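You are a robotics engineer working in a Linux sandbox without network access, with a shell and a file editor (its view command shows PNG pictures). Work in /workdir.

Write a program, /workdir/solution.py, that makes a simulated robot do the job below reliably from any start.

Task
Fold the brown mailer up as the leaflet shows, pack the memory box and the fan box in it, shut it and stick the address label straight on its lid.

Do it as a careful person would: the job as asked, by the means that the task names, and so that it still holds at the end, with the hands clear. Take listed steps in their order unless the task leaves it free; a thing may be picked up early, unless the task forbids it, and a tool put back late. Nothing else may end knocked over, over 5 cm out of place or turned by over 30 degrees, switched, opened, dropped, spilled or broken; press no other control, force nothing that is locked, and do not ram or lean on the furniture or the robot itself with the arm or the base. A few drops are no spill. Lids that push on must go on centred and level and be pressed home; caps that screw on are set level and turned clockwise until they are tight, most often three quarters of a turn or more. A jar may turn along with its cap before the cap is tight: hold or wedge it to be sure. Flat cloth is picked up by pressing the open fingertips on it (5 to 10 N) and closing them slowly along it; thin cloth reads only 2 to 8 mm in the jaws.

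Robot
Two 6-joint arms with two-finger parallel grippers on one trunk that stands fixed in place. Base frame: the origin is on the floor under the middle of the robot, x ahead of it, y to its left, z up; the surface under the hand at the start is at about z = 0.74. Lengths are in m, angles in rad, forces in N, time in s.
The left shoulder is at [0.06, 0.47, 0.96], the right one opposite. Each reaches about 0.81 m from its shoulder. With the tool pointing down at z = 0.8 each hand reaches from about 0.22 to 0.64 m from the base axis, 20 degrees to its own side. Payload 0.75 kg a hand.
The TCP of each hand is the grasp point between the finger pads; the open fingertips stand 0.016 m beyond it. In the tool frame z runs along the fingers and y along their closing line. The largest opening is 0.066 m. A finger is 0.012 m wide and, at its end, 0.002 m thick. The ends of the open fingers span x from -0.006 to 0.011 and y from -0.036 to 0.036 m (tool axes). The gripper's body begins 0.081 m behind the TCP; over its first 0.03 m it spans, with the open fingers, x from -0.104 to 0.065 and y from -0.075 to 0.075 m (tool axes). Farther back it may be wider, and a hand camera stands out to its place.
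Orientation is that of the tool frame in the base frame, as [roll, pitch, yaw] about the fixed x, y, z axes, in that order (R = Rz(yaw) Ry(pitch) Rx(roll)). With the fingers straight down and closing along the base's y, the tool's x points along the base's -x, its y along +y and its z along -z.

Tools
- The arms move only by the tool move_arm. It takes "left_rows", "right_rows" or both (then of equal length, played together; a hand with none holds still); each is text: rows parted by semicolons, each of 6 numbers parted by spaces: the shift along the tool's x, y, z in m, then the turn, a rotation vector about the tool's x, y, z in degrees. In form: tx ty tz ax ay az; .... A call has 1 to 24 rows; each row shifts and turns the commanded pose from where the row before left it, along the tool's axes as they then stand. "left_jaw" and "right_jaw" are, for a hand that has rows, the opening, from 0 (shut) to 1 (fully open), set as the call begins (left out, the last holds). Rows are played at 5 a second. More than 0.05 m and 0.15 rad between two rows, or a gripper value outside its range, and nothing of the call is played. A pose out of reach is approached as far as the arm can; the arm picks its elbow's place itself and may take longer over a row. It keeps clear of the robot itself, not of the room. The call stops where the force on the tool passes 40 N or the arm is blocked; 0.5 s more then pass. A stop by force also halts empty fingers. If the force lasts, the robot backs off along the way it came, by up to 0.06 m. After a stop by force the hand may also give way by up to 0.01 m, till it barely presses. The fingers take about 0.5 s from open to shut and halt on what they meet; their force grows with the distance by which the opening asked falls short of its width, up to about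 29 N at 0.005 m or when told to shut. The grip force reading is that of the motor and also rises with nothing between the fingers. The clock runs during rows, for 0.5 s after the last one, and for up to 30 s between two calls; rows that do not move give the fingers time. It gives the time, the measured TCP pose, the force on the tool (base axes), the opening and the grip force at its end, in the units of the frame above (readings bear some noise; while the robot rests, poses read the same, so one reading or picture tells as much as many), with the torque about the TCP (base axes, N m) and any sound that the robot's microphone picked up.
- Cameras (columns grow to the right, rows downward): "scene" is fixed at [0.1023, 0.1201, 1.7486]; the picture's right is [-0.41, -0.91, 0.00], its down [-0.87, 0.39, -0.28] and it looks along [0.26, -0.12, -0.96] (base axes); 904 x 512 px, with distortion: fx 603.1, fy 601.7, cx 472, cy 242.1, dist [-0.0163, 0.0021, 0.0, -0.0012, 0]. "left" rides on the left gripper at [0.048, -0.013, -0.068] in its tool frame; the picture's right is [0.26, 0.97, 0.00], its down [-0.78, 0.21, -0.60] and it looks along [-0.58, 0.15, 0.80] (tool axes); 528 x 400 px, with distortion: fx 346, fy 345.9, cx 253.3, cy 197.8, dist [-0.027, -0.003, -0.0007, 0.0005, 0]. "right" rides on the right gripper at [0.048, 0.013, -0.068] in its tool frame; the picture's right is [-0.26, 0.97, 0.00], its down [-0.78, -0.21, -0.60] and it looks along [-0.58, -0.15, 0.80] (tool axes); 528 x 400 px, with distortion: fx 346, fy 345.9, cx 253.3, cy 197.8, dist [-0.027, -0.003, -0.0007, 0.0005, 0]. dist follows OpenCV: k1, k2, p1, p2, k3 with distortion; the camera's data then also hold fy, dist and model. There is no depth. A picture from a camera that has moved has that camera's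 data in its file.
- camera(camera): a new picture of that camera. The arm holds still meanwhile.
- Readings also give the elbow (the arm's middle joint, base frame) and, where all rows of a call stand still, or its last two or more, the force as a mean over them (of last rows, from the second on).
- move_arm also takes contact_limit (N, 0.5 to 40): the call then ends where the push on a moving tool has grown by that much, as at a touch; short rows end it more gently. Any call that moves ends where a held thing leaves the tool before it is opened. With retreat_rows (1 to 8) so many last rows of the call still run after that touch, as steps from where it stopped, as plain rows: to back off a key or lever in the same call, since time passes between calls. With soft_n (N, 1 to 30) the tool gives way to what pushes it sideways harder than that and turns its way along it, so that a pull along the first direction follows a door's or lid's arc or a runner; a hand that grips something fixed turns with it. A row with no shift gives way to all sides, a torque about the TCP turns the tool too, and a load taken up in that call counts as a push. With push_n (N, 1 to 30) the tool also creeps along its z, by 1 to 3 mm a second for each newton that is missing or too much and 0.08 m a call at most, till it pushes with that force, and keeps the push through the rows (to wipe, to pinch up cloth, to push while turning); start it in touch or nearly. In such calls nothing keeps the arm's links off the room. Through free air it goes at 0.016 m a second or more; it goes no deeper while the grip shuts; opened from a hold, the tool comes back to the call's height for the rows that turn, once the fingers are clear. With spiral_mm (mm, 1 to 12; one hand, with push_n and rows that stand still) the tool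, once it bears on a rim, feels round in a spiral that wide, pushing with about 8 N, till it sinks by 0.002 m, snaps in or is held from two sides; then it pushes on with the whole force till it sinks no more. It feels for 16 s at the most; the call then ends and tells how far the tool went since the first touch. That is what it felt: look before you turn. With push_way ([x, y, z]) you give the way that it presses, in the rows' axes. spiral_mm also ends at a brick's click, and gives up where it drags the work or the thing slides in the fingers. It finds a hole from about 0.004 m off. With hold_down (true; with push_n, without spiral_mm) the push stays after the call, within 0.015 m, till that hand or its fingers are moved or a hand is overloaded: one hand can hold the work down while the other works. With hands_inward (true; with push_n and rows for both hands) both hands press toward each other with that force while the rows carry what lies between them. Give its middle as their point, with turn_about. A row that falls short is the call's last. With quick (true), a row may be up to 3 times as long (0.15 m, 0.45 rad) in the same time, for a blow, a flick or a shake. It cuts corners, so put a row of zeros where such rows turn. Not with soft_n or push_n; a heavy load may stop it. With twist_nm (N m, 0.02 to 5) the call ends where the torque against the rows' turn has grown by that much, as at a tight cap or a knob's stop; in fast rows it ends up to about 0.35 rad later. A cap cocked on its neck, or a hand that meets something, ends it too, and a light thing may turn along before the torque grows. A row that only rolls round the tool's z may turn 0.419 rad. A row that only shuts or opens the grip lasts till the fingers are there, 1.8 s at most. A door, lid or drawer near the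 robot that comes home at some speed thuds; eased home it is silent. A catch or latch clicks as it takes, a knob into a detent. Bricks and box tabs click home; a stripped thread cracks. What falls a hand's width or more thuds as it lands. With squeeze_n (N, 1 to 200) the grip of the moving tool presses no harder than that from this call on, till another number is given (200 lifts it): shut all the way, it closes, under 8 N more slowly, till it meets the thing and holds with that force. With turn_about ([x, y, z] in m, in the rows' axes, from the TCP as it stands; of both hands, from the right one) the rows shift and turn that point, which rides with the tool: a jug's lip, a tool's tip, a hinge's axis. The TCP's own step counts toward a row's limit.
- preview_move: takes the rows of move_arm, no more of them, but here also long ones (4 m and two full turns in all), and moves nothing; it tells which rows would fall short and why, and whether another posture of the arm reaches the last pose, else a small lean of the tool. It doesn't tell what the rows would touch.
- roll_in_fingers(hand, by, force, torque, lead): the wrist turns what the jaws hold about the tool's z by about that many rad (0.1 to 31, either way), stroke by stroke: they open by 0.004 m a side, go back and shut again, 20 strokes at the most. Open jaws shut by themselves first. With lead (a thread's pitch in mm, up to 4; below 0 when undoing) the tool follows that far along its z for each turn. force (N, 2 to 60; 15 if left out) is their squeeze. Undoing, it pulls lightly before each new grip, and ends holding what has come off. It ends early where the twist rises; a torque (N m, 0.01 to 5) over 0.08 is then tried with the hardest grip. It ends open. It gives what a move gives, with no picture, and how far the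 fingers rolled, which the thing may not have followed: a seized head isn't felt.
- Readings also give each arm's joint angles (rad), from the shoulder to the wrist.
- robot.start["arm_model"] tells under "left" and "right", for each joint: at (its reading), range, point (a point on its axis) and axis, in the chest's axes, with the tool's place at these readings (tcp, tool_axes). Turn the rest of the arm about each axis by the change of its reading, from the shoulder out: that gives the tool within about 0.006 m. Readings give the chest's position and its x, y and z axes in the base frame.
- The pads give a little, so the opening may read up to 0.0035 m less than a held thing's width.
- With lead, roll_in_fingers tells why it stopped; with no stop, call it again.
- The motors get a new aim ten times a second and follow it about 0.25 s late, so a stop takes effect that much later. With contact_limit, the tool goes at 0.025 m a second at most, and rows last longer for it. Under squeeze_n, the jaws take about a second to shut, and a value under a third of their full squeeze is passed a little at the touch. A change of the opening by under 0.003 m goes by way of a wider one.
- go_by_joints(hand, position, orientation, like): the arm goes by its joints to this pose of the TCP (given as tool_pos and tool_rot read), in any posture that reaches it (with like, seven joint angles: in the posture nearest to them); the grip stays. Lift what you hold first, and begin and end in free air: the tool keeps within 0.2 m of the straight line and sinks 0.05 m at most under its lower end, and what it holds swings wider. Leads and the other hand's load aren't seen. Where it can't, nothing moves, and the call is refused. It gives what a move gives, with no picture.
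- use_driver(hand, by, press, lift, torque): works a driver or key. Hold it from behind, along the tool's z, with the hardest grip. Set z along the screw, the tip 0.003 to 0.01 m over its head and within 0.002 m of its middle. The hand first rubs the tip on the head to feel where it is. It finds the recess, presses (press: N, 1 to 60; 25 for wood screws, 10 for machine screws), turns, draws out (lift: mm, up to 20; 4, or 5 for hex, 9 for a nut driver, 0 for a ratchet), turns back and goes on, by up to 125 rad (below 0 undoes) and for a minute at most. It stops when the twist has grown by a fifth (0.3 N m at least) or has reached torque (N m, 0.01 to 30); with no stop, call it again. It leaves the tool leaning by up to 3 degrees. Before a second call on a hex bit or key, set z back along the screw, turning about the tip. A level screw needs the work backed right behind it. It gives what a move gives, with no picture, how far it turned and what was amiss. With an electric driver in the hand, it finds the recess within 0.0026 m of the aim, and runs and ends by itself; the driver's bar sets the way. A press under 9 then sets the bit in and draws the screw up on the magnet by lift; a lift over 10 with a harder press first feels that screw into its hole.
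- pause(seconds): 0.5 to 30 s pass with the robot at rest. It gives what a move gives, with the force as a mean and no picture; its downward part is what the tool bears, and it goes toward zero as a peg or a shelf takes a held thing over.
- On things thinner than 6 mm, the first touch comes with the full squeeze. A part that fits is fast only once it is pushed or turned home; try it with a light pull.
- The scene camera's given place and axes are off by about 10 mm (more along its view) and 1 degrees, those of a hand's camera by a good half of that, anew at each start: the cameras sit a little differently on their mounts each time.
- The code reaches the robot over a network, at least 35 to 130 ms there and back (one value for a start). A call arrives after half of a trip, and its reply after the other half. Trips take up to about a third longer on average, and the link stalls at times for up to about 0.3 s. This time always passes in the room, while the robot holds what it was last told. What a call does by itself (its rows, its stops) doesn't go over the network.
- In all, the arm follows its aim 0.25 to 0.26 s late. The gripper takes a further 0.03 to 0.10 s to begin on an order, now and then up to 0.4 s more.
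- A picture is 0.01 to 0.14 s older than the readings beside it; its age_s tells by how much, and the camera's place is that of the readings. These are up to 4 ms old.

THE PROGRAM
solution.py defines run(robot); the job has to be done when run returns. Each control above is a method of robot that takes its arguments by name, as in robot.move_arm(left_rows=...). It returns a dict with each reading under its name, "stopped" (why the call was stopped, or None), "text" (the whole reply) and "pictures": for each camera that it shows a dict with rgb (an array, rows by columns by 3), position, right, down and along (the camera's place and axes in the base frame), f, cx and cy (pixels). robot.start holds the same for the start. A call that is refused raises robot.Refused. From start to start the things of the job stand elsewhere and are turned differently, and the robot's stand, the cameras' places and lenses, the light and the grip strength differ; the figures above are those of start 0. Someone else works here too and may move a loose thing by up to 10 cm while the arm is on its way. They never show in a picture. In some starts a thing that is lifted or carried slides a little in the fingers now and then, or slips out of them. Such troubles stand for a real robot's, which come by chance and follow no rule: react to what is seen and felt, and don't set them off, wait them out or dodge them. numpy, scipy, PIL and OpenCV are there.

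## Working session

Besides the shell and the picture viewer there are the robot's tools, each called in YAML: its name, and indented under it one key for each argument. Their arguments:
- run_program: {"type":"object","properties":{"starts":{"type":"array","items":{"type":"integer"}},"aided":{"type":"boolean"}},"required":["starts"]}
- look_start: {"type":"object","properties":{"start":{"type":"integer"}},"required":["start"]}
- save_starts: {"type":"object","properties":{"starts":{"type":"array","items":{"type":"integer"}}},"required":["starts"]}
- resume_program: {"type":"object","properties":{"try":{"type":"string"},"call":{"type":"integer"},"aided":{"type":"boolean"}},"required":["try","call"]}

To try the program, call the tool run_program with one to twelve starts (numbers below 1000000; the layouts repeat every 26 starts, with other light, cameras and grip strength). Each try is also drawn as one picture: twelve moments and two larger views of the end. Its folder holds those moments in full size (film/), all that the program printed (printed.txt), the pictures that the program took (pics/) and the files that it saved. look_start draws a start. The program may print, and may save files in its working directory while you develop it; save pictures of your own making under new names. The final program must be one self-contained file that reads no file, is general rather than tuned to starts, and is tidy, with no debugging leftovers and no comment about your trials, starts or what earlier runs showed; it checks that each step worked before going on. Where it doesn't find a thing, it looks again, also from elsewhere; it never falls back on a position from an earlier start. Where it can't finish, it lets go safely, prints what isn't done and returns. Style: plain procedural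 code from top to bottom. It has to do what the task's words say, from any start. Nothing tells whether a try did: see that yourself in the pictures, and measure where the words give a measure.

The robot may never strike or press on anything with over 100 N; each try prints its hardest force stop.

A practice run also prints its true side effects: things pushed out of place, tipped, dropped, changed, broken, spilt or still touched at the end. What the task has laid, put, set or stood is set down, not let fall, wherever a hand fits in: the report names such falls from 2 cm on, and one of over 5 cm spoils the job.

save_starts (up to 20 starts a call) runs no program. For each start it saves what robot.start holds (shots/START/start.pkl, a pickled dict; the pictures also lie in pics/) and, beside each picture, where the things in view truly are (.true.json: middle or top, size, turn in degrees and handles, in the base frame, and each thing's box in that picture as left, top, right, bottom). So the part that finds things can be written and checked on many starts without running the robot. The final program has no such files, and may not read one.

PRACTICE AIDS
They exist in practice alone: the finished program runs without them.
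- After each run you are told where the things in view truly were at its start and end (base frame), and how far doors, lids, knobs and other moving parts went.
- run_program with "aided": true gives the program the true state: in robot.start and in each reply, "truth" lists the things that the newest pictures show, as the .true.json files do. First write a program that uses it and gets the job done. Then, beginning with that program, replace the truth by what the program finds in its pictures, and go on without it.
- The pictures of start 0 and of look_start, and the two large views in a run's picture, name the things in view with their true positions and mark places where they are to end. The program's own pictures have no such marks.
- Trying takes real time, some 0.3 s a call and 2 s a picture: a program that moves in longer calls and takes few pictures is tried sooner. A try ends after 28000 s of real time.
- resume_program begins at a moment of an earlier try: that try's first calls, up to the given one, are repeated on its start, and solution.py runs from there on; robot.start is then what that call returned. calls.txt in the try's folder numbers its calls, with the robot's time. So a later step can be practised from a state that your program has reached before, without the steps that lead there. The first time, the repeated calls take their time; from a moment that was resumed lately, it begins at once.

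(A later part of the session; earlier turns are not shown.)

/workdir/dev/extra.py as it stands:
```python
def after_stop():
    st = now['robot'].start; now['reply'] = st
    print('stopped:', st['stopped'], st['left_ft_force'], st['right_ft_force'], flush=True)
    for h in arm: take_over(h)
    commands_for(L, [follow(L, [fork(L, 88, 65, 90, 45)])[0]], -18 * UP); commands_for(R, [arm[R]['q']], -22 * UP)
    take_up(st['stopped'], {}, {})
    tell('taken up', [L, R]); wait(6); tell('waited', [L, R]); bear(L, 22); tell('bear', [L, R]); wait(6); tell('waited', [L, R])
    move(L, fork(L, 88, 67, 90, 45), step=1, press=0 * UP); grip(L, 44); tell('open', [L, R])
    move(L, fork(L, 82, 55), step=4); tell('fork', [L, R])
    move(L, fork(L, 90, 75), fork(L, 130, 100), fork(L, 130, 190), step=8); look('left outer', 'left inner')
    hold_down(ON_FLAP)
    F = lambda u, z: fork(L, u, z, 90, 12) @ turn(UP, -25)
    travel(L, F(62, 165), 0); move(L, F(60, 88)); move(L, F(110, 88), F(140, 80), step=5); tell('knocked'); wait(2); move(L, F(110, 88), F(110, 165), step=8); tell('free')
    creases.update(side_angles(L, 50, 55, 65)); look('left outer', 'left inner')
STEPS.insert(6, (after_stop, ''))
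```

resume_program:
  try: "092_start289"
  call: 312
  aided: true

```text
start 289: the program ran to its end; ended at 832 s after 92 calls; force stops 1, the hardest at 40 N; side effects: mailer right inner is still touched; picture: runs/095_start289/film.png
truly, at the start (base frame, m): brown mailer middle [0.366, 0.289, 0.741], turned -98.0 degrees; memory box middle [0.394, -0.054, 0.748], turned 11.0 degrees; brown mailer inside top [0.37, 0.288, 0.743], turned -98.0 degrees; fan box middle [0.432, -0.136, 0.751], turned -2.0 degrees; address label middle [0.365, -0.246, 0.815], turned -85.0 degrees; brown mailer right inner wall middle [0.339, 0.089, 0.741], turned to 0.0 degrees (shut 90.0, open 0.0); label feeder middle [0.391, -0.244, 0.777], turned -85.0 degrees; brown mailer right wall top middle [0.344, 0.125, 0.741], turned to 0.0 degrees (shut 90.0, open 0.0); brown mailer right outer wall middle [0.349, 0.162, 0.741], turned to -0.0 degrees (shut 90.0, open 0.0); brown mailer back wall middle [0.456, 0.276, 0.741], turned to -0.0 degrees (shut 90.0, open 0.0); brown mailer front wall middle [0.277, 0.301, 0.741], turned to -0.0 degrees (shut 90.0, open 0.0); brown mailer right back ear middle [0.439, 0.162, 0.741], turned to 0.0 degrees (shut 90.0, open 0.0); brown mailer left outer wall middle [0.384, 0.415, 0.741], turned to -0.0 degrees (shut 90.0, open 0.0); mailer leaflet middle [0.652, -0.144, 0.873], turned -91.0 degrees; brown mailer left back ear middle [0.471, 0.39, 0.741], turned to 0.0 degrees (shut 90.0, open 0.0); brown mailer right front ear middle [0.262, 0.187, 0.741], turned to -0.0 degrees (shut 90.0, open 0.0)
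truly, at the end (base frame, m): brown mailer middle [0.411, 0.284, 0.742], turned -117.0 degrees; memory box middle [0.394, -0.054, 0.748], turned 11.0 degrees; brown mailer inside top [0.415, 0.282, 0.743], turned -117.0 degrees; fan box middle [0.432, -0.136, 0.751], turned -2.0 degrees; address label middle [0.365, -0.246, 0.815], turned -85.0 degrees; brown mailer right inner wall middle [0.319, 0.105, 0.741], turned to 0.5 degrees (shut 90.0, open 0.0); brown mailer right wall top middle [0.336, 0.138, 0.741], turned to -0.4 degrees (shut 90.0, open 0.0); brown mailer right outer wall middle [0.353, 0.171, 0.742], turned to -0.0 degrees (shut 90.0, open 0.0); brown mailer right front ear middle [0.303, 0.211, 0.774], turned to -8.3 degrees (shut 90.0, open 0.0); brown mailer right back ear middle [0.417, 0.152, 0.774], turned to -14.3 degrees (shut 90.0, open 0.0); brown mailer right lid wing middle [0.421, 0.158, 0.864], turned to 0.5 degrees (shut 90.0, open 0.0); brown mailer tuck flap middle [0.477, 0.25, 0.949], turned to 0.1 degrees (shut 90.0, open 0.0); brown mailer front wall middle [0.358, 0.311, 0.775], turned to 84.8 degrees (shut 90.0, open 0.0); brown mailer back wall middle [0.464, 0.257, 0.776], turned to 84.9 degrees (shut 90.0, open 0.0); brown mailer left lid wing middle [0.52, 0.349, 0.864], turned to 0.5 degrees (shut 90.0, open 0.0); brown mailer lid middle [0.471, 0.253, 0.864], turned to 0.4 degrees (shut 90.0, open 0.0)
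truly, parts that move: brown mailer right inner wall turns from 90 (shut) to 0 (open) degrees: 0 at the start, 0 to 1.7 on the way, 0.5 at the end; brown mailer right wall top turns from 90 (shut) to 0 (open) degrees: 0 at the start, -0.6 to 0.8 on the way, -0.4 at the end; brown mailer right outer wall turns from 90 (shut) to 0 (open) degrees: -0 at the start, -3.5 to 0.5 on the way, -0 at the end; brown mailer back wall turns from 90 (shut) to 0 (open) degrees: -0 at the start, -0 to 85.7 on the way, 84.9 at the end; brown mailer front wall turns from 90 (shut) to 0 (open) degrees: -0 at the start, -0 to 86.1 on the way, 84.8 at the end; brown mailer right back ear turns from 90 (shut) to 0 (open) degrees: 0 at the start, -14.4 to 0 on the way, -14.3 at the end; brown mailer left outer wall turns from 90 (shut) to 0 (open) degrees: -0 at the start, -0 to 90 on the way, 89.6 at the end; brown mailer left back ear turns from 90 (shut) to 0 (open) degrees: 0 at the start, 0 to 89.7 on the way, 89.5 at the end
stopped: stopped (right hand): the force on the tool passed its limit at 40 N (the readings are from after the stop); the commanded pose is now the measured one [-1.2, 0.6, 1.7] [-2.1, -4.1, 2.6]
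```

```bash
cd /workdir && cut -c1-220 runs/095_start289/log.txt
```

```text
  #1 taken up l(-91,2,65)e(-3,2,-0)F(1,6,21)w13.9 r(204,-7,4)e(0,-0,-1)F(-7,-1,16)w66.1 M(-1,4,0)t1 lfe=89 lbe=89 lo=89 lt=90 li=46 rfe=-8 rbe=-14
  #2 waited l(-92,1,63)e(-4,1,-2)F(2,6,20)w13.8 r(205,-7,4)e(0,-0,-1)F(-7,-1,15)w66.1 M(-1,3,0)t1 lt=95
  #3 bear l(-92,1,63)e(-4,1,-2)F(2,7,25)w13.9 r(205,-7,4)e(0,-0,-1)F(-8,-1,16)w66.1 M(-1,3,0)t1 f=86
  #4 waited l(-92,0,63)e(-4,0,-2)F(2,5,24)w13.8 r(205,-7,4)e(1,-0,-1)F(-7,-2,17)w66.1 M(-1,3,0)t1 ro=-4
  !! 5 {'stopped': 'stopped in row 3 (left hand): the held thing left the tool; the commanded pose is now the measured one'}
  #7 open l(-96,4,77)e(-8,4,10)F(-0,-2,-1)w44.0 r(207,-7,5)e(3,0,-1)F(-7,-2,13)w66.0 M(21,1,1)t0 lfe=84 lbe=85 lo=55 lt=59 li=26 ro=-0
  #8 fork l(-86,6,73)e(-4,6,18)F(-1,-4,16)w44.0 r(208,-7,4)e(3,0,-1)F(-7,-1,12)w66.0 M(21,3,1)t0 lfe=90 lbe=89 lo=60 lt=76 li=37
#16 look 0.74 1.4s moved (22.1,1.0,1.1) err (0.8,-1.9,0.1)t0 lo=52 li=56 rbe=-0/-14 BAD
  #24 held r(205,-4,4)e(2,2,-3)F(-3,-1,20)w66.0 M(2,2,-0)t0 b=86 lfe=83 lbe=85 lo=51 lt=58 li=26
  #29 knocked l(-140,0,80)e(0,0,0)F(4,-6,2)w0.0 M(2,2,-0)t0 lo=22 lt=44 li=21
  #31 free l(-110,1,166)e(-0,1,1)F(0,-1,-5)w0.0 M(3,1,-0)t0
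#39 look 0.78 1.8s moved (3.2,0.7,0.1) err (0.5,-0.7,0.2)t0 lo=30 li=18 rbe=-0/-14 BAD
MARK after_stop 40 clock 733 cpu 5 pics 4
#56 look 0.75 0.8s moved (2.7,-0.3,-0.1) err (0.9,-3.4,0.9)t0 rbe=0/-14 BAD
  #63 held r(204,-6,5)e(3,-0,-5)F(-15,1,18)w66.1 M(0,3,-1)t0 lo=36
#74 look 0.78 1.2s moved (2.4,1.5,-0.3) err (0.2,-2.4,0.6)t0 lo=48 li=11/21 rbe=-0/-14 BAD
  #76 again l(-76,-1,65)e(0,-1,1)F(3,-6,2)w65.7 lfe=87 lo=76 lt=72 li=31
  #79 forked l(-76,2,23)e(1,2,2)F(0,1,5)w38.6 lbe=90 lo=89 lt=91 li=59
  #81 pinched l(-89,1,24)e(1,1,1)F(3,-5,3)w8.3 lt=70 li=110
  !! 83 {'heard': 'click, click'}
  #83 drawn l(-89,1,19)e(2,1,6)F(3,-4,23)w9.0 lt=81 li=99
#91 look 0.82 1.4s moved (1.6,-0.6,0.3) err (0.9,-1.2,-0.1)t0 lo=90 li=90 rbe=0/-14 BAD
MARK fold_left_side 92 clock 832 cpu 10 pics 10
```

```bash
cd /workdir && rm -f dev/extra.py && dev/b - && timeout 400 dev/m "0 5 21" F 2>&1 | tail -30
```

```text
12:38:09
5  935/ 18 {drag: 30, l:push_round<fold_ear: {beyond: 0}, sets: rm310,30,90 lm441,399,-71 rf310,30,90 lf441,399,-71 , r:take_box<bring_box: {feeder: 2}}
0  963/ 18 {sets: rf475,-45,90 rm310,30,90 lm441,399,-71 rf310,30,90 lf441,399,-71 , drag: 67}
21  893/ 13 {sets: lm430,0,-60 lm441,399,-71 lf441,399,-71 , drag: 79}
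```

```bash
cd /workdir && dev/final && cp solution.py final_d.py && wc solution.py && diff final_c.py final_d.py
```

```text
undefined set() unused set() lines 2340 long 0
 2340 12592 96261 solution.py
299,300c299,300
< def send(commands, jaws, options):
<     """Plays joint commands as rows. A stop makes both arms forget their command, and with it their push.
---
> def take_up(trouble, rest, jaws):
>     """A stop makes both arms forget their command, and with it their push.
302,303c302,303
<     The move is taken up again if card has only left the open fingers, or if the hand that holds the mailer down
<     has felt too much; that hand then presses less.
---
>     The rest of the call is still played if card has only left the open fingers, or if the hand that holds the mailer
>     down has felt too much and given way; that hand then presses less.
304a305,323
>     too_firm = '(right hand): the force' in trouble and R not in rest and arm[R]['press'][2] < -15
>     if too_firm:
>         for press in np.outer((0, 0.8), arm[R]['press']):
>             commands_for(R, [arm[R]['q']], press)
>         now['holding'] = 'loosely'
>     elif 'held thing' not in trouble:
>         for hand in arm:
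>             take_over(hand)
>         raise Failed(trouble)
>     count = max(map(len, rest.values()), default=2)
>     for hand in arm:
>         standing = read_joints(hand) + lag(read_joints(hand), 0) / (1 if too_firm and hand == R else 3)
>         rest[hand] = [standing, *rest.get(hand, [arm[hand]['command']] * count)]
>         arm[hand]['exact'] = False
>     send(rest, jaws if too_firm else {}, {})
> 
> 
> def send(commands, jaws, options):
>     """Plays joint commands as rows."""
318,322c337
<         too_firm = '(right hand): the force' in trouble and R not in commands and arm[R]['press'][2] < -15
<         if too_firm:
<             commands_for(R, [arm[R]['q']], 0.7 * arm[R]['press'])
<             now['holding'] = 'loosely'
<         if too_firm or 'held thing' in trouble:
---
>         if trouble:
325,333c340
<             rest = {hand: steps.get(hand, [arm[hand]['command']] * total)[done:] for hand in arm}
<             for hand in arm:
<                 rest[hand].insert(0, read_joints(hand) + lag(read_joints(hand), 0) / 3)
<                 arm[hand]['exact'] = False
<             return send(rest, jaws if too_firm else {}, {})
<         if trouble:
<             for hand in arm:
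<                 take_over(hand)
<             raise Failed(trouble)
---
>             return take_up(trouble, {hand: path[done:] for hand, path in steps.items()}, jaws)
387c394,398
<     heed(now['robot'].pause(seconds=seconds))
---
>     for _ in range(2):
>         trouble = heed(now['robot'].pause(seconds=seconds))['stopped']
>         if not trouble:
>             return
>         take_up(trouble, {}, {})
1142c1153,1154
<     score, pose = search([view], name, before, 40, 30)
---
>     guesses = (before, before @ turn(UP, 180)) if name in BOXES else (before,)
>     score, pose = max((search([view], name, guess, 40, 30) for guess in guesses), key=lambda found: found[0])
1796a1809,1823
> def lift_side(side):
>     """For a curled side that has sunk too far to get astride of it: the shut fingers push it up by its fold."""
>     def at(angle, away=1):
>         u, _, z = apply(crease(side + ' outer', angle), (SIDE[side] * 161, 0, 0))
>         return fork(side, abs(u) + away, max(z - 7, 9), 90, 34)
> 
>     outer = creases[side + ' outer']
>     path = [at(outer, 25), *map(at, np.linspace(outer, 90, 10))]
>     travel(L, behind(path[0], 45), 0, path)
>     move(L, *path, step=7)
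>     wait(5)
>     move(L, at(65), at(45, 10), behind(at(45, 10), 60), step=7)
>     creases[side + ' outer'] = 50
> 
> 
1799c1826
<     outer = creases[side + ' outer']
---
>     outer = max(creases[side + ' outer'], 44)
1827a1855,1857
>     if curl > 65 and creases[side + ' outer'] < 38:
>         lift_side(side)
>         look(side + ' outer', side + ' inner')
2076a2107,2109
>     def sticks(stage):
>         return apart(where(L), on_tuck(*stage)) > 17 or np.linalg.norm(now['reply']['left_ft_force']) > 20
> 
2082,2084c2115
<         if apart(where(L), on_tuck(*last)) > 17:
<             raise Failed('the lid sticks')
<         if last[0] > 40:
---
>         if last[0] > 40 and not sticks(last):
2085a2117,2118
>         if sticks(last):
>             raise Failed('the lid sticks')
```

```bash
cd /workdir && sed -n 2085,2175p solution.py; python3 -c "import ast;ast.parse(open('solution.py').read())"
```

```text
FORK = 50
SHUT = dict.fromkeys(('back', 'lid', 'tuck', 'left wing', 'right wing'), 90.)


def on_tuck(lid, tuck, reach):
    tip = apply(panel({**creases, 'back': 88, 'lid': lid + 2, 'tuck': tuck}, 'tuck'), (-20, 234 + reach, 0))
    lean = max(-10, lid - np.degrees(np.arccos((reach * sin(tuck) + 2) / FORK)))
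    return mailer['pose'] @ tool(tip, 180, lean, 90) @ shift(0, FORK / 2, 0)


def on_lid(lid, lean):
    tip = apply(panel({**creases, 'back': 90, 'lid': lid}, 'lid'), (-20, 191, 0))
    return mailer['pose'] @ tool(tip, 180, lean, 90) @ shift(0, -FORK / 2, 0)


def lid_angle():
    return creases['lid'] + creases['back'] - 90


def lower_lid():
    """The open fingers straddle the fold: one keeps the tuck flap bent in while the other presses the lid down."""
    def sticks(stage):
        return apart(where(L), on_tuck(*stage)) > 17 or np.linalg.norm(now['reply']['left_ft_force']) > 20

    stages = np.maximum([(-20, creases['tuck'] - 8, 33), (10, 75, 33), (16, 92, 36), (28, 104, 42), (45, 112, 42),
                         (55, 113, 42), (65, 109, 42)], (lid_angle(), 0, 0))
    travel(L, above(on_tuck(*stages[0]), 30), FORK, [on_tuck(*stage) for stage in stages])
    for first, last in zip(stages, stages[1:]):
        move(L, *[on_tuck(*stage) for stage in np.linspace(first, last, 6)], step=12)
        if last[0] > 40 and not sticks(last):
            settle(L, on_tuck(*last), 3)
        if sticks(last):
            raise Failed('the lid sticks')
        if last[0] < 50 and where(R)[2, 3] < 65:
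            raise Failed('the right hand has slipped off the wall')
    move(L, on_lid(68, 14), step=3, angle=3)


def press_lid():
    """Until the lid has been seen to stay down, the hands keep out of all the room where it can swing."""
    move(L, on_lid(80, 0), on_lid(91, -10), step=3, angle=3)
    bear(L, 8)
    wait(8)
    let_up()
    move(L, above(aim(L), 40), step=5, press=0 * UP)
    move(L, above(aim(L), 95), step=12)
    obstacles['swing'] = hull(apply(mailer['pose'], solid(oblong(-85, 85, -60, 60), 0, 180)))
    creases.update(SHUT)


def is_shut():
    return lid_angle() > 74


def shut():
    while not is_shut():
        if lid_angle() < 25:
            fold_right_wing()
            if creases['left wing'] < 20 or apart(mailer['pose'], off_edge(*SHUTTING)) > 45:
                bring_tray(off_edge(*SHUTTING))
        if creases['left wing'] < 88:
            fold_wing(L, ON_RIGHT_WALL)
        elif creases['tuck'] < 45 and lid_angle() < 25:
            with attempt('tuck'):
                hold_down(ON_RIGHT_WALL)
                bend('tuck', [bite(-56, 277, toward, up) for toward in (-20, -32, -45) for up in (1, -1)], 100, 7)
        else:
            with attempt('lid', 'tuck'):
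                if lid_angle() < 62:
                    hold_beside_lid()
                    lower_lid()
                else:
                    travel(L, above(on_lid(62, 14), 15), FORK)
                press_lid()
            obstacles.pop('swing', None)
    creases.update(SHUT)


# ---------------------------------------------------------------- the label

LABEL_PLACE = shift(19.6, 0, 70)


def push_to_labelling():
    """Pushes the shut mailer into the right hand's reach. It runs a little ahead of the fingers and turns less."""
    place = off_edge(*LABELLING)
    fingers, last = tool((-101, -14, 25), 180, 25, 0), place @ spot(-9, 5, 3)
    while mailer['pose'][1, 3] > place[1, 3] + 20:
        with attempt('floor'):
            stand_back()
```

run_program:
  starts: [292,293,294,295,296,297,298,299,300,301,302,303]

```text
start 292: the program ran to its end; ended at 1934 s after 1008 calls; force stops 0; side effects: none; picture: runs/096_start292/film.png
truly, at the start (base frame, m): brown mailer middle [0.408, 0.241, 0.741], turned -68.0 degrees; memory box middle [0.493, -0.076, 0.748], turned -44.0 degrees; brown mailer inside top [0.412, 0.243, 0.743], turned -68.0 degrees; fan box middle [0.365, -0.134, 0.751], turned 62.0 degrees; address label middle [0.419, -0.287, 0.815], turned -128.0 degrees; brown mailer back wall middle [0.492, 0.275, 0.741], turned to -0.0 degrees (shut 90.0, open 0.0); brown mailer left back ear middle [0.447, 0.381, 0.741], turned to 0.0 degrees (shut 90.0, open 0.0); brown mailer left outer wall middle [0.36, 0.359, 0.741], turned to -0.0 degrees (shut 90.0, open 0.0); brown mailer right back ear middle [0.534, 0.168, 0.741], turned to 0.0 degrees (shut 90.0, open 0.0); brown mailer lid middle [0.574, 0.309,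 0.741], turned to -0.0 degrees (shut 90.0, open 0.0); brown mailer front wall middle [0.325, 0.207, 0.741], turned to 0.0 degrees (shut 90.0, open 0.0); brown mailer right outer wall middle [0.457, 0.123, 0.741], turned to -0.0 degrees (shut 90.0, open 0.0); brown mailer left wall top middle [0.346, 0.394, 0.741], turned to 0.0 degrees (shut 90.0, open 0.0); brown mailer right front ear middle [0.37, 0.101, 0.741], turned to -0.0 degrees (shut 90.0, open 0.0); brown mailer left lid wing middle [0.533, 0.408, 0.741], turned to 0.0 degrees (shut 90.0, open 0.0); brown mailer left front ear middle [0.282, 0.314, 0.741], turned to -0.0 degrees (shut 90.0, open 0.0)
truly, at the end (base frame, m): address label middle [0.394, 0.154, 0.809], turned -73.0 degrees; label feeder middle [0.435, -0.303, 0.777], turned -127.0 degrees; brown mailer left wall top middle [0.362, 0.261, 0.809], turned to 92.1 degrees (shut 90.0, open 0.0); brown mailer left outer wall middle [0.361, 0.264, 0.776], turned to 89.6 degrees (shut 90.0, open 0.0); brown mailer left inner wall middle [0.363, 0.257, 0.776], turned to 87.3 degrees (shut 90.0, open 0.0); brown mailer left lid wing middle [0.366, 0.252, 0.782], turned to 94.1 degrees (shut 90.0, open 0.0); brown mailer left front ear middle [0.329, 0.251, 0.776], turned to 89.5 degrees (shut 90.0, open 0.0); brown mailer lid middle [0.389, 0.175, 0.807], turned to 91.3 degrees (shut 90.0, open 0.0); brown mailer back wall middle [0.442, 0.191, 0.776], turned to 91.1 degrees (shut 90.0, open 0.0); brown mailer tuck flap middle [0.337, 0.159, 0.774], turned to 88.2 degrees (shut 90.0, open 0.0); brown mailer front wall middle [0.332, 0.157, 0.775], turned to 85.3 degrees (shut 90.0, open 0.0); mailer leaflet middle [0.686, -0.153, 0.873], turned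 -91.0 degrees
truly, parts that move: brown mailer back wall turns from 90 (shut) to 0 (open) degrees: -0 at the start, -0.1 to 147.5 on the way, 91.1 at the end; brown mailer left back ear turns from 90 (shut) to 0 (open) degrees: 0 at the start, -27 to 146.5 on the way, 89.5 at the end; brown mailer left outer wall turns from 90 (shut) to 0 (open) degrees: -0 at the start, -0.5 to 90.4 on the way, 89.6 at the end; brown mailer right back ear turns from 90 (shut) to 0 (open) degrees: 0 at the start, -18.5 to 141.1 on the way, 89.5 at the end; brown mailer lid turns from 90 (shut) to 0 (open) degrees: -0 at the start, -3.3 to 91.3 on the way, 91.3 at the end; brown mailer front wall turns from 90 (shut) to 0 (open) degrees: 0 at the start, 0 to 144.7 on the way, 85.3 at the end; brown mailer right outer wall turns from 90 (shut) to 0 (open) degrees: -0 at the start, -1.6 to 90.4 on the way, 89.6 at the end; brown mailer left wall top turns from 90 (shut) to 0 (open) degrees: 0 at the start, -0.8 to 95 on the way, 92.1 at the end
Trying again: the fan box is not where it was
Trying again: the fingers do not get round the fan box
Trying again: the fingers do not get round the fan box
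Trying again: the fingers do not get round the fan box
Trying again: the fingers do not get round the fan box
Trying again: the fingers do not get round the fan box
Trying again: the fingers do not get round the fan box

start 293: the program ran to its end; ended at 1519 s after 778 calls; force stops 0; side effects: none; picture: runs/096_start293/film.png
truly, at the start (base frame, m): brown mailer middle [0.474, 0.371, 0.741], turned -47.0 degrees; memory box middle [0.388, 0.113, 0.748], turned -60.0 degrees; brown mailer inside top [0.476, 0.374, 0.743], turned -47.0 degrees; fan box middle [0.354, -0.069, 0.751], turned 174.0 degrees; address label middle [0.415, -0.206, 0.815], turned -98.0 degrees; brown mailer left outer wall middle [0.386, 0.464, 0.741], turned to -0.0 degrees (shut 90.0, open 0.0); brown mailer front wall middle [0.408, 0.31, 0.741], turned to 0.0 degrees (shut 90.0, open 0.0); brown mailer left front ear middle [0.33, 0.394, 0.741], turned to -0.0 degrees (shut 90.0, open 0.0); brown mailer left wall top middle [0.36, 0.491, 0.741], turned to 0.0 degrees (shut 90.0, open 0.0); brown mailer back wall middle [0.539, 0.434, 0.741], turned to -0.0 degrees (shut 90.0, open 0.0); brown mailer left back ear middle [0.459, 0.516, 0.741], turned to 0.0 degrees (shut 90.0, open 0.0); brown mailer left inner wall middle [0.335, 0.518, 0.741], turned to 0.0 degrees (shut 90.0, open 0.0); brown mailer right outer wall middle [0.561, 0.279, 0.741], turned to -0.0 degrees (shut 90.0, open 0.0); label feeder middle [0.44, -0.21, 0.777], turned -98.0 degrees; brown mailer right front ear middle [0.488, 0.227, 0.741], turned to -0.0 degrees (shut 90.0, open 0.0); brown mailer right back ear middle [0.617, 0.349, 0.741], turned to 0.0 degrees (shut 90.0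, open 0.0)
truly, at the end (base frame, m): brown mailer middle [0.38, 0.164, 0.741], turned -74.0 degrees; address label middle [0.389, 0.146, 0.809], turned -74.0 degrees; label feeder middle [0.44, -0.21, 0.777], turned -98.0 degrees; brown mailer left wall top middle [0.355, 0.25, 0.809], turned to 92.6 degrees (shut 90.0, open 0.0); brown mailer left outer wall middle [0.354, 0.254, 0.776], turned to 89.6 degrees (shut 90.0, open 0.0); brown mailer left inner wall middle [0.356, 0.247, 0.776], turned to 86.8 degrees (shut 90.0, open 0.0); brown mailer left lid wing middle [0.362, 0.242, 0.782], turned to 94.3 degrees (shut 90.0, open 0.0); brown mailer lid middle [0.382, 0.164, 0.807], turned to 93.4 degrees (shut 90.0, open 0.0); brown mailer back wall middle [0.435, 0.179, 0.776], turned to 89.0 degrees (shut 90.0, open 0.0); brown mailer tuck flap middle [0.329, 0.149, 0.774], turned to 86.0 degrees (shut 90.0, open 0.0); brown mailer front wall middle [0.323, 0.147, 0.775], turned to 85.2 degrees (shut 90.0, open 0.0)
truly, parts that move: brown mailer left outer wall turns from 90 (shut) to 0 (open) degrees: -0 at the start, -0.5 to 90.4 on the way, 89.6 at the end; brown mailer front wall turns from 90 (shut) to 0 (open) degrees: 0 at the start, 0 to 144.5 on the way, 85.2 at the end; brown mailer left front ear turns from 90 (shut) to 0 (open) degrees: -0 at the start, -17.9 to 138.3 on the way, 89.5 at the end; brown mailer left wall top turns from 90 (shut) to 0 (open) degrees: 0 at the start, -0.8 to 95 on the way, 92.6 at the end; brown mailer back wall turns from 90 (shut) to 0 (open) degrees: -0 at the start, -0.1 to 149 on the way, 89 at the end; brown mailer left back ear turns from 90 (shut) to 0 (open) degrees: 0 at the start, -31.5 to 142.1 on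 the way, 89.5 at the end; brown mailer left inner wall turns from 90 (shut) to 0 (open) degrees: 0 at the start, 0 to 109 on the way, 86.8 at the end; brown mailer right outer wall turns from 90 (shut) to 0 (open) degrees: -0 at the start, -0.9 to 90.5 on the way, 89.6 at the end

start 294: the program ran to its end; ended at 1584 s after 811 calls; force stops 1, the hardest at 40 N; side effects: none; picture: runs/096_start294/film.png
truly, at the start (base frame, m): brown mailer middle [0.467, 0.271, 0.741], turned -20.0 degrees; memory box middle [0.332, 0.123, 0.748], turned -8.0 degrees; brown mailer inside top [0.468, 0.275, 0.743], turned -20.0 degrees; fan box middle [0.409, -0.127, 0.751], turned 44.0 degrees; address label middle [0.337, -0.274, 0.815], turned -84.0 degrees; brown mailer left back ear middle [0.389, 0.394, 0.741], turned to 0.0 degrees (shut 90.0, open 0.0); brown mailer left outer wall middle [0.347, 0.315, 0.741], turned to -0.0 degrees (shut 90.0, open 0.0); brown mailer back wall middle [0.498, 0.356, 0.741], turned to -0.0 degrees (shut 90.0, open 0.0); brown mailer left wall top middle [0.312, 0.327, 0.741], turned to 0.0 degrees (shut 90.0, open 0.0); brown mailer left lid wing middle [0.428, 0.476, 0.741], turned to 0.0 degrees (shut 90.0, open 0.0); brown mailer left inner wall middle [0.277, 0.34, 0.741], turned to 0.0 degrees (shut 90.0, open 0.0); brown mailer left front ear middle [0.328, 0.227, 0.741], turned to -0.0 degrees (shut 90.0, open 0.0); brown mailer lid middle [0.528, 0.44, 0.741], turned to -0.0 degrees (shut 90.0, open 0.0); brown mailer front wall middle [0.436, 0.186, 0.741], turned to 0.0 degrees (shut 90.0, open 0.0); brown mailer right back ear middle [0.605, 0.315, 0.741], turned to 0.0 degrees (shut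 90.0, open 0.0); label feeder middle [0.363, -0.271, 0.777], turned -84.0 degrees
truly, at the end (base frame, m): address label middle [0.388, 0.145, 0.809], turned -71.0 degrees; label feeder middle [0.363, -0.271, 0.777], turned -84.0 degrees; brown mailer left wall top middle [0.355, 0.252, 0.809], turned to 92.0 degrees (shut 90.0, open 0.0); brown mailer left outer wall middle [0.354, 0.255, 0.776], turned to 89.6 degrees (shut 90.0, open 0.0); brown mailer left back ear middle [0.386, 0.262, 0.775], turned to 89.5 degrees (shut 90.0, open 0.0); brown mailer left inner wall middle [0.356, 0.248, 0.776], turned to 87.4 degrees (shut 90.0, open 0.0); brown mailer left lid wing middle [0.364, 0.244, 0.782], turned to 94.2 degrees (shut 90.0, open 0.0); brown mailer left front ear middle [0.323, 0.241, 0.776], turned to 89.5 degrees (shut 90.0, open 0.0); brown mailer lid middle [0.387, 0.168, 0.807], turned to 94.9 degrees (shut 90.0, open 0.0); brown mailer back wall middle [0.438, 0.184, 0.776], turned to 87.5 degrees (shut 90.0, open 0.0); mailer leaflet middle [0.603, -0.134, 0.873], turned -92.0 degrees; brown mailer tuck flap middle [0.334, 0.15, 0.774], turned to 84.3 degrees (shut 90.0, open 0.0); brown mailer front wall middle [0.327, 0.148, 0.775], turned to 85.6 degrees (shut 90.0, open 0.0)
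truly, parts that move: brown mailer left back ear turns from 90 (shut) to 0 (open) degrees: 0 at the start, -24.8 to 142.7 on the way, 89.5 at the end; brown mailer left outer wall turns from 90 (shut) to 0 (open) degrees: -0 at the start, -0.2 to 90.4 on the way, 89.6 at the end; brown mailer back wall turns from 90 (shut) to 0 (open) degrees: -0 at the start, -0.1 to 146.7 on the way, 87.5 at the end; brown mailer left wall top turns from 90 (shut) to 0 (open) degrees: 0 at the start, -1 to 97.9 on the way, 92 at the end; brown mailer left lid wing turns from 90 (shut) to 0 (open) degrees: 0 at the start, -1.2 to 162.3 on the way, 94.2 at the end; brown mailer left inner wall turns from 90 (shut) to 0 (open) degrees: 0 at the start, 0 to 110.7 on the way, 87.4 at the end; brown mailer left front ear turns from 90 (shut) to 0 (open) degrees: -0 at the start, -22.6 to 143.3 on the way, 89.5 at the end; brown mailer lid turns from 90 (shut) to 0 (open) degrees: -0 at the start, -16.9 to 95 on the way, 94.9 at the end

start 295: the program ran to its end; ended at 1681 s after 848 calls; force stops 0; side effects: none; picture: runs/096_start295/film.png
truly, at the start (base frame, m): brown mailer middle [0.406, 0.35, 0.741], turned -65.0 degrees; memory box middle [0.517, -0.026, 0.748], turned -107.0 degrees; brown mailer inside top [0.41, 0.352, 0.743], turned -65.0 degrees; fan box middle [0.379, 0.068, 0.751], turned -88.0 degrees; address label middle [0.401, -0.208, 0.815], turned -73.0 degrees; brown mailer back wall middle [0.488, 0.389, 0.741], turned to -0.0 degrees (shut 90.0, open 0.0); brown mailer left back ear middle [0.438, 0.492, 0.741], turned to 0.0 degrees (shut 90.0, open 0.0); brown mailer lid middle [0.569, 0.427, 0.741], turned to -0.0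 degrees (shut 90.0, open 0.0); brown mailer right back ear middle [0.536, 0.284, 0.741], turned to 0.0 degrees (shut 90.0, open 0.0); brown mailer left outer wall middle [0.352, 0.466, 0.741], turned to -0.0 degrees (shut 90.0, open 0.0); brown mailer right outer wall middle [0.46, 0.235, 0.741], turned to -0.0 degrees (shut 90.0, open 0.0); brown mailer left lid wing middle [0.523, 0.524, 0.741], turned to 0.0 degrees (shut 90.0, open 0.0); brown mailer front wall middle [0.324, 0.312, 0.741], turned to 0.0 degrees (shut 90.0, open 0.0); brown mailer right lid wing middle [0.614, 0.329, 0.741], turned to 0.0 degrees (shut 90.0, open 0.0); brown mailer left wall top middle [0.336, 0.5, 0.741], turned to 0.0 degrees (shut 90.0, open 0.0); brown mailer left front ear middle [0.277, 0.417, 0.741], turned to -0.0 degrees (shut 90.0, open 0.0)
truly, at the end (base frame, m): brown mailer middle [0.366, 0.173, 0.741], turned -74.0 degrees; address label middle [0.373, 0.154, 0.815], turned -74.0 degrees; label feeder middle [0.426, -0.201, 0.777], turned -73.0 degrees; brown mailer left wall top middle [0.341, 0.26, 0.809], turned to 91.7 degrees (shut 90.0, open 0.0); brown mailer left outer wall middle [0.34, 0.263, 0.776], turned to 89.6 degrees (shut 90.0, open 0.0); brown mailer left lid wing middle [0.348, 0.253, 0.788], turned to 90.4 degrees (shut 90.0, open 0.0); brown mailer left inner wall middle [0.342, 0.256, 0.776], turned to 87.7 degrees (shut 90.0, open 0.0); brown mailer left front ear middle [0.308, 0.25, 0.776], turned to 89.5 degrees (shut 90.0, open 0.0); brown mailer lid middle [0.372, 0.175, 0.813], turned to 90.1 degrees (shut 90.0, open 0.0); brown mailer back wall middle [0.423, 0.189, 0.776], turned to 86.1 degrees (shut 90.0, open 0.0); brown mailer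 tuck flap middle [0.317, 0.159, 0.786], turned to 87.8 degrees (shut 90.0, open 0.0); brown mailer front wall middle [0.309, 0.156, 0.775], turned to 85.2 degrees (shut 90.0, open 0.0)
truly, parts that move: brown mailer back wall turns from 90 (shut) to 0 (open) degrees: -0 at the start, -0.1 to 150.9 on the way, 86.1 at the end; brown mailer left back ear turns from 90 (shut) to 0 (open) degrees: 0 at the start, -39.9 to 147.6 on the way, 89.5 at the end; brown mailer lid turns from 90 (shut) to 0 (open) degrees: -0 at the start, -3.1 to 96.5 on the way, 90.1 at the end; brown mailer right back ear turns from 90 (shut) to 0 (open) degrees: 0 at the start, -39.9 to 141.8 on the way, 89.5 at the end; brown mailer left outer wall turns from 90 (shut) to 0 (open) degrees: -0 at the start, -0.6 to 90.4 on the way, 89.6 at the end; brown mailer right outer wall turns from 90 (shut) to 0 (open) degrees: -0 at the start, -1.3 to 90.4 on the way, 89.6 at the end; brown mailer left lid wing turns from 90 (shut) to 0 (open) degrees: 0 at the start, -0.9 to 158.8 on the way, 90.4 at the end; brown mailer front wall turns from 90 (shut) to 0 (open) degrees: 0 at the start, 0 to 144.8 on the way, 85.2 at the end

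start 296: the program ran to its end; ended at 1687 s after 828 calls; force stops 0; side effects: none; picture: runs/096_start296/film.png
truly, at the start (base frame, m): brown mailer middle [0.4, 0.376, 0.741], turned -106.0 degrees; memory box middle [0.443, 0.029, 0.748], turned 96.0 degrees; brown mailer inside top [0.404, 0.375, 0.743], turned -106.0 degrees; fan box middle [0.33, 0.029, 0.751], turned 84.0 degrees; address label middle [0.406, -0.157, 0.815], turned -91.0 degrees; brown mailer front wall middle [0.313, 0.401, 0.741], turned to 0.0 degrees (shut 90.0, open 0.0); brown mailer right outer wall middle [0.365, 0.254, 0.741], turned to -0.0 degrees (shut 90.0, open 0.0); brown mailer right front ear middle [0.283, 0.29, 0.741], turned to -0.0 degrees (shut 90.0, open 0.0); brown mailer right wall top middle [0.355, 0.218, 0.741], turned to 0.0 degrees (shut 90.0, open 0.0); brown mailer back wall middle [0.487, 0.352, 0.741], turned to -0.0 degrees (shut 90.0, open 0.0); brown mailer right back ear middle [0.454, 0.241, 0.741], turned to 0.0 degrees (shut 90.0, open 0.0); brown mailer right inner wall middle [0.345, 0.183, 0.741], turned to 0.0 degrees (shut 90.0, open 0.0); brown mailer left front ear middle [0.346, 0.512, 0.741], turned to -0.0 degrees (shut 90.0, open 0.0); brown mailer left outer wall middle [0.435, 0.499, 0.741], turned to -0.0 degrees (shut 90.0, open 0.0); brown mailer left back ear middle [0.517, 0.463, 0.741], turned to 0.0 degrees (shut 90.0, open 0.0); brown mailer left wall top middle [0.445, 0.535, 0.741], turned to 0.0 degrees (shut 90.0, open 0.0)
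truly, at the end (base frame, m): address label middle [0.402, 0.162, 0.809], turned -74.0 degrees; label feeder middle [0.432, -0.157, 0.777], turned -91.0 degrees; brown mailer left wall top middle [0.366, 0.268, 0.809], turned to 92.6 degrees (shut 90.0, open 0.0); brown mailer left outer wall middle [0.365, 0.272, 0.776], turned to 89.6 degrees (shut 90.0, open 0.0); brown mailer left back ear middle [0.397, 0.277, 0.775], turned to 89.5 degrees (shut 90.0, open 0.0); brown mailer left inner wall middle [0.367, 0.265, 0.776], turned to 86.8 degrees (shut 90.0, open 0.0); brown mailer left lid wing middle [0.373, 0.26, 0.782], turned to 93.9 degrees (shut 90.0, open 0.0); brown mailer left front ear middle [0.333, 0.259, 0.776], turned to 89.5 degrees (shut 90.0, open 0.0); brown mailer lid middle [0.394, 0.183, 0.807], turned to 94.0 degrees (shut 90.0, open 0.0); brown mailer back wall middle [0.446, 0.197, 0.776], turned to 88.4 degrees (shut 90.0, open 0.0); brown mailer tuck flap middle [0.341, 0.167, 0.774], turned to 85.2 degrees (shut 90.0, open 0.0); brown mailer front wall middle [0.334, 0.165, 0.775], turned to 85.2 degrees (shut 90.0, open 0.0); mailer leaflet middle [0.613, -0.067, 0.873], turned -88.0 degrees
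truly, parts that move: brown mailer front wall turns from 90 (shut) to 0 (open) degrees: 0 at the start, 0 to 145.3 on the way, 85.2 at the end; brown mailer right outer wall turns from 90 (shut) to 0 (open) degrees: -0 at the start, -2.1 to 90.4 on the way, 89.6 at the end; brown mailer right front ear turns from 90 (shut) to 0 (open) degrees: -0 at the start, -19.8 to 147.9 on the way, 89.5 at the end; brown mailer right wall top turns from 90 (shut) to 0 (open) degrees: 0 at the start, -0.5 to 95.8 on the way, 94.7 at the end; brown mailer back wall turns from 90 (shut) to 0 (open) degrees: -0 at the start, -0.1 to 151.3 on the way, 88.4 at the end; brown mailer right back ear turns from 90 (shut) to 0 (open) degrees: 0 at the start, -35.9 to 142.7 on the way, 89.5 at the end; brown mailer right inner wall turns from 90 (shut) to 0 (open) degrees: 0 at the start, 0 to 111.3 on the way, 84.7 at the end; brown mailer left front ear turns from 90 (shut) to 0 (open) degrees: -0 at the start, -19.8 to 140.1 on the way, 89.5 at the end

start 297: the program ran to its end; ended at 1497 s after 769 calls; force stops 0; side effects: none; picture: runs/096_start297/film.png
truly, at the start (base frame, m): brown mailer middle [0.388, 0.398, 0.741], turned -84.0 degrees; memory box middle [0.396, 0.076, 0.748], turned -2.0 degrees; brown mailer inside top [0.392, 0.399, 0.743], turned -84.0 degrees; fan box middle [0.319, -0.003, 0.751], turned -7.0 degrees; address label middle [0.411, -0.163, 0.815], turned -78.0 degrees; brown mailer back wall middle [0.479, 0.407, 0.741], turned to -0.0 degrees (shut 90.0, open 0.0); brown mailer left outer wall middle [0.376, 0.525, 0.741], turned to -0.0 degrees (shut 90.0, open 0.0); brown mailer left back ear middle [0.465, 0.522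, 0.741], turned to 0.0 degrees (shut 90.0, open 0.0); brown mailer front wall middle [0.299, 0.389, 0.741], turned to 0.0 degrees (shut 90.0, open 0.0); brown mailer left wall top middle [0.372, 0.562, 0.741], turned to 0.0 degrees (shut 90.0, open 0.0); brown mailer left front ear middle [0.288, 0.504, 0.741], turned to -0.0 degrees (shut 90.0, open 0.0); brown mailer right outer wall middle [0.401, 0.271, 0.741], turned to -0.0 degrees (shut 90.0, open 0.0); brown mailer lid middle [0.567, 0.416, 0.741], turned to -0.0 degrees (shut 90.0, open 0.0); brown mailer right back ear middle [0.488, 0.293, 0.741], turned to 0.0 degrees (shut 90.0, open 0.0); brown mailer left inner wall middle [0.368, 0.599, 0.741], turned to 0.0 degrees (shut 90.0, open 0.0); brown mailer left lid wing middle [0.556, 0.523, 0.741], turned to 0.0 degrees (shut 90.0, open 0.0)
truly, at the end (base frame, m): brown mailer middle [0.392, 0.167, 0.741], turned -74.0 degrees; address label middle [0.407, 0.147, 0.809], turned -74.0 degrees; label feeder middle [0.436, -0.158, 0.777], turned -78.0 degrees; brown mailer left wall top middle [0.367, 0.253, 0.809], turned to 92.8 degrees (shut 90.0, open 0.0); brown mailer left outer wall middle [0.366, 0.256, 0.776], turned to 89.6 degrees (shut 90.0, open 0.0); brown mailer left back ear middle [0.398, 0.262, 0.775], turned to 89.5 degrees (shut 90.0, open 0.0); brown mailer left inner wall middle [0.368, 0.249, 0.776], turned to 86.6 degrees (shut 90.0, open 0.0); brown mailer left lid wing middle [0.376, 0.245, 0.782], turned to 95.5 degrees (shut 90.0, open 0.0); brown mailer left front ear middle [0.334, 0.243, 0.776], turned to 89.5 degrees (shut 90.0, open 0.0); brown mailer lid middle [0.397, 0.168, 0.807], turned to 95.3 degrees (shut 90.0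, open 0.0); brown mailer back wall middle [0.448, 0.183, 0.776], turned to 87.1 degrees (shut 90.0, open 0.0); brown mailer tuck flap middle [0.343, 0.152, 0.774], turned to 83.8 degrees (shut 90.0, open 0.0); brown mailer front wall middle [0.335, 0.15, 0.775], turned to 85.5 degrees (shut 90.0, open 0.0)
truly, parts that move: brown mailer back wall turns from 90 (shut) to 0 (open) degrees: -0 at the start, -0.1 to 149.2 on the way, 87.1 at the end; brown mailer left outer wall turns from 90 (shut) to 0 (open) degrees: -0 at the start, -0.7 to 90.4 on the way, 89.6 at the end; brown mailer left back ear turns from 90 (shut) to 0 (open) degrees: 0 at the start, -32.3 to 144.7 on the way, 89.5 at the end; brown mailer front wall turns from 90 (shut) to 0 (open) degrees: 0 at the start, 0 to 144.9 on the way, 85.5 at the end; brown mailer left wall top turns from 90 (shut) to 0 (open) degrees: 0 at the start, -0.7 to 96.6 on the way, 92.8 at the end; brown mailer left front ear turns from 90 (shut) to 0 (open) degrees: -0 at the start, -18.9 to 141 on the way, 89.5 at the end; brown mailer right outer wall turns from 90 (shut) to 0 (open) degrees: -0 at the start, -1 to 90.4 on the way, 89.6 at the end; brown mailer lid turns from 90 (shut) to 0 (open) degrees: -0 at the start, -16.1 to 95.4 on the way, 95.3 at the end

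start 298: the program ran to its end; ended at 1602 s after 808 calls; force stops 0; side effects: none; picture: runs/096_start298/film.png
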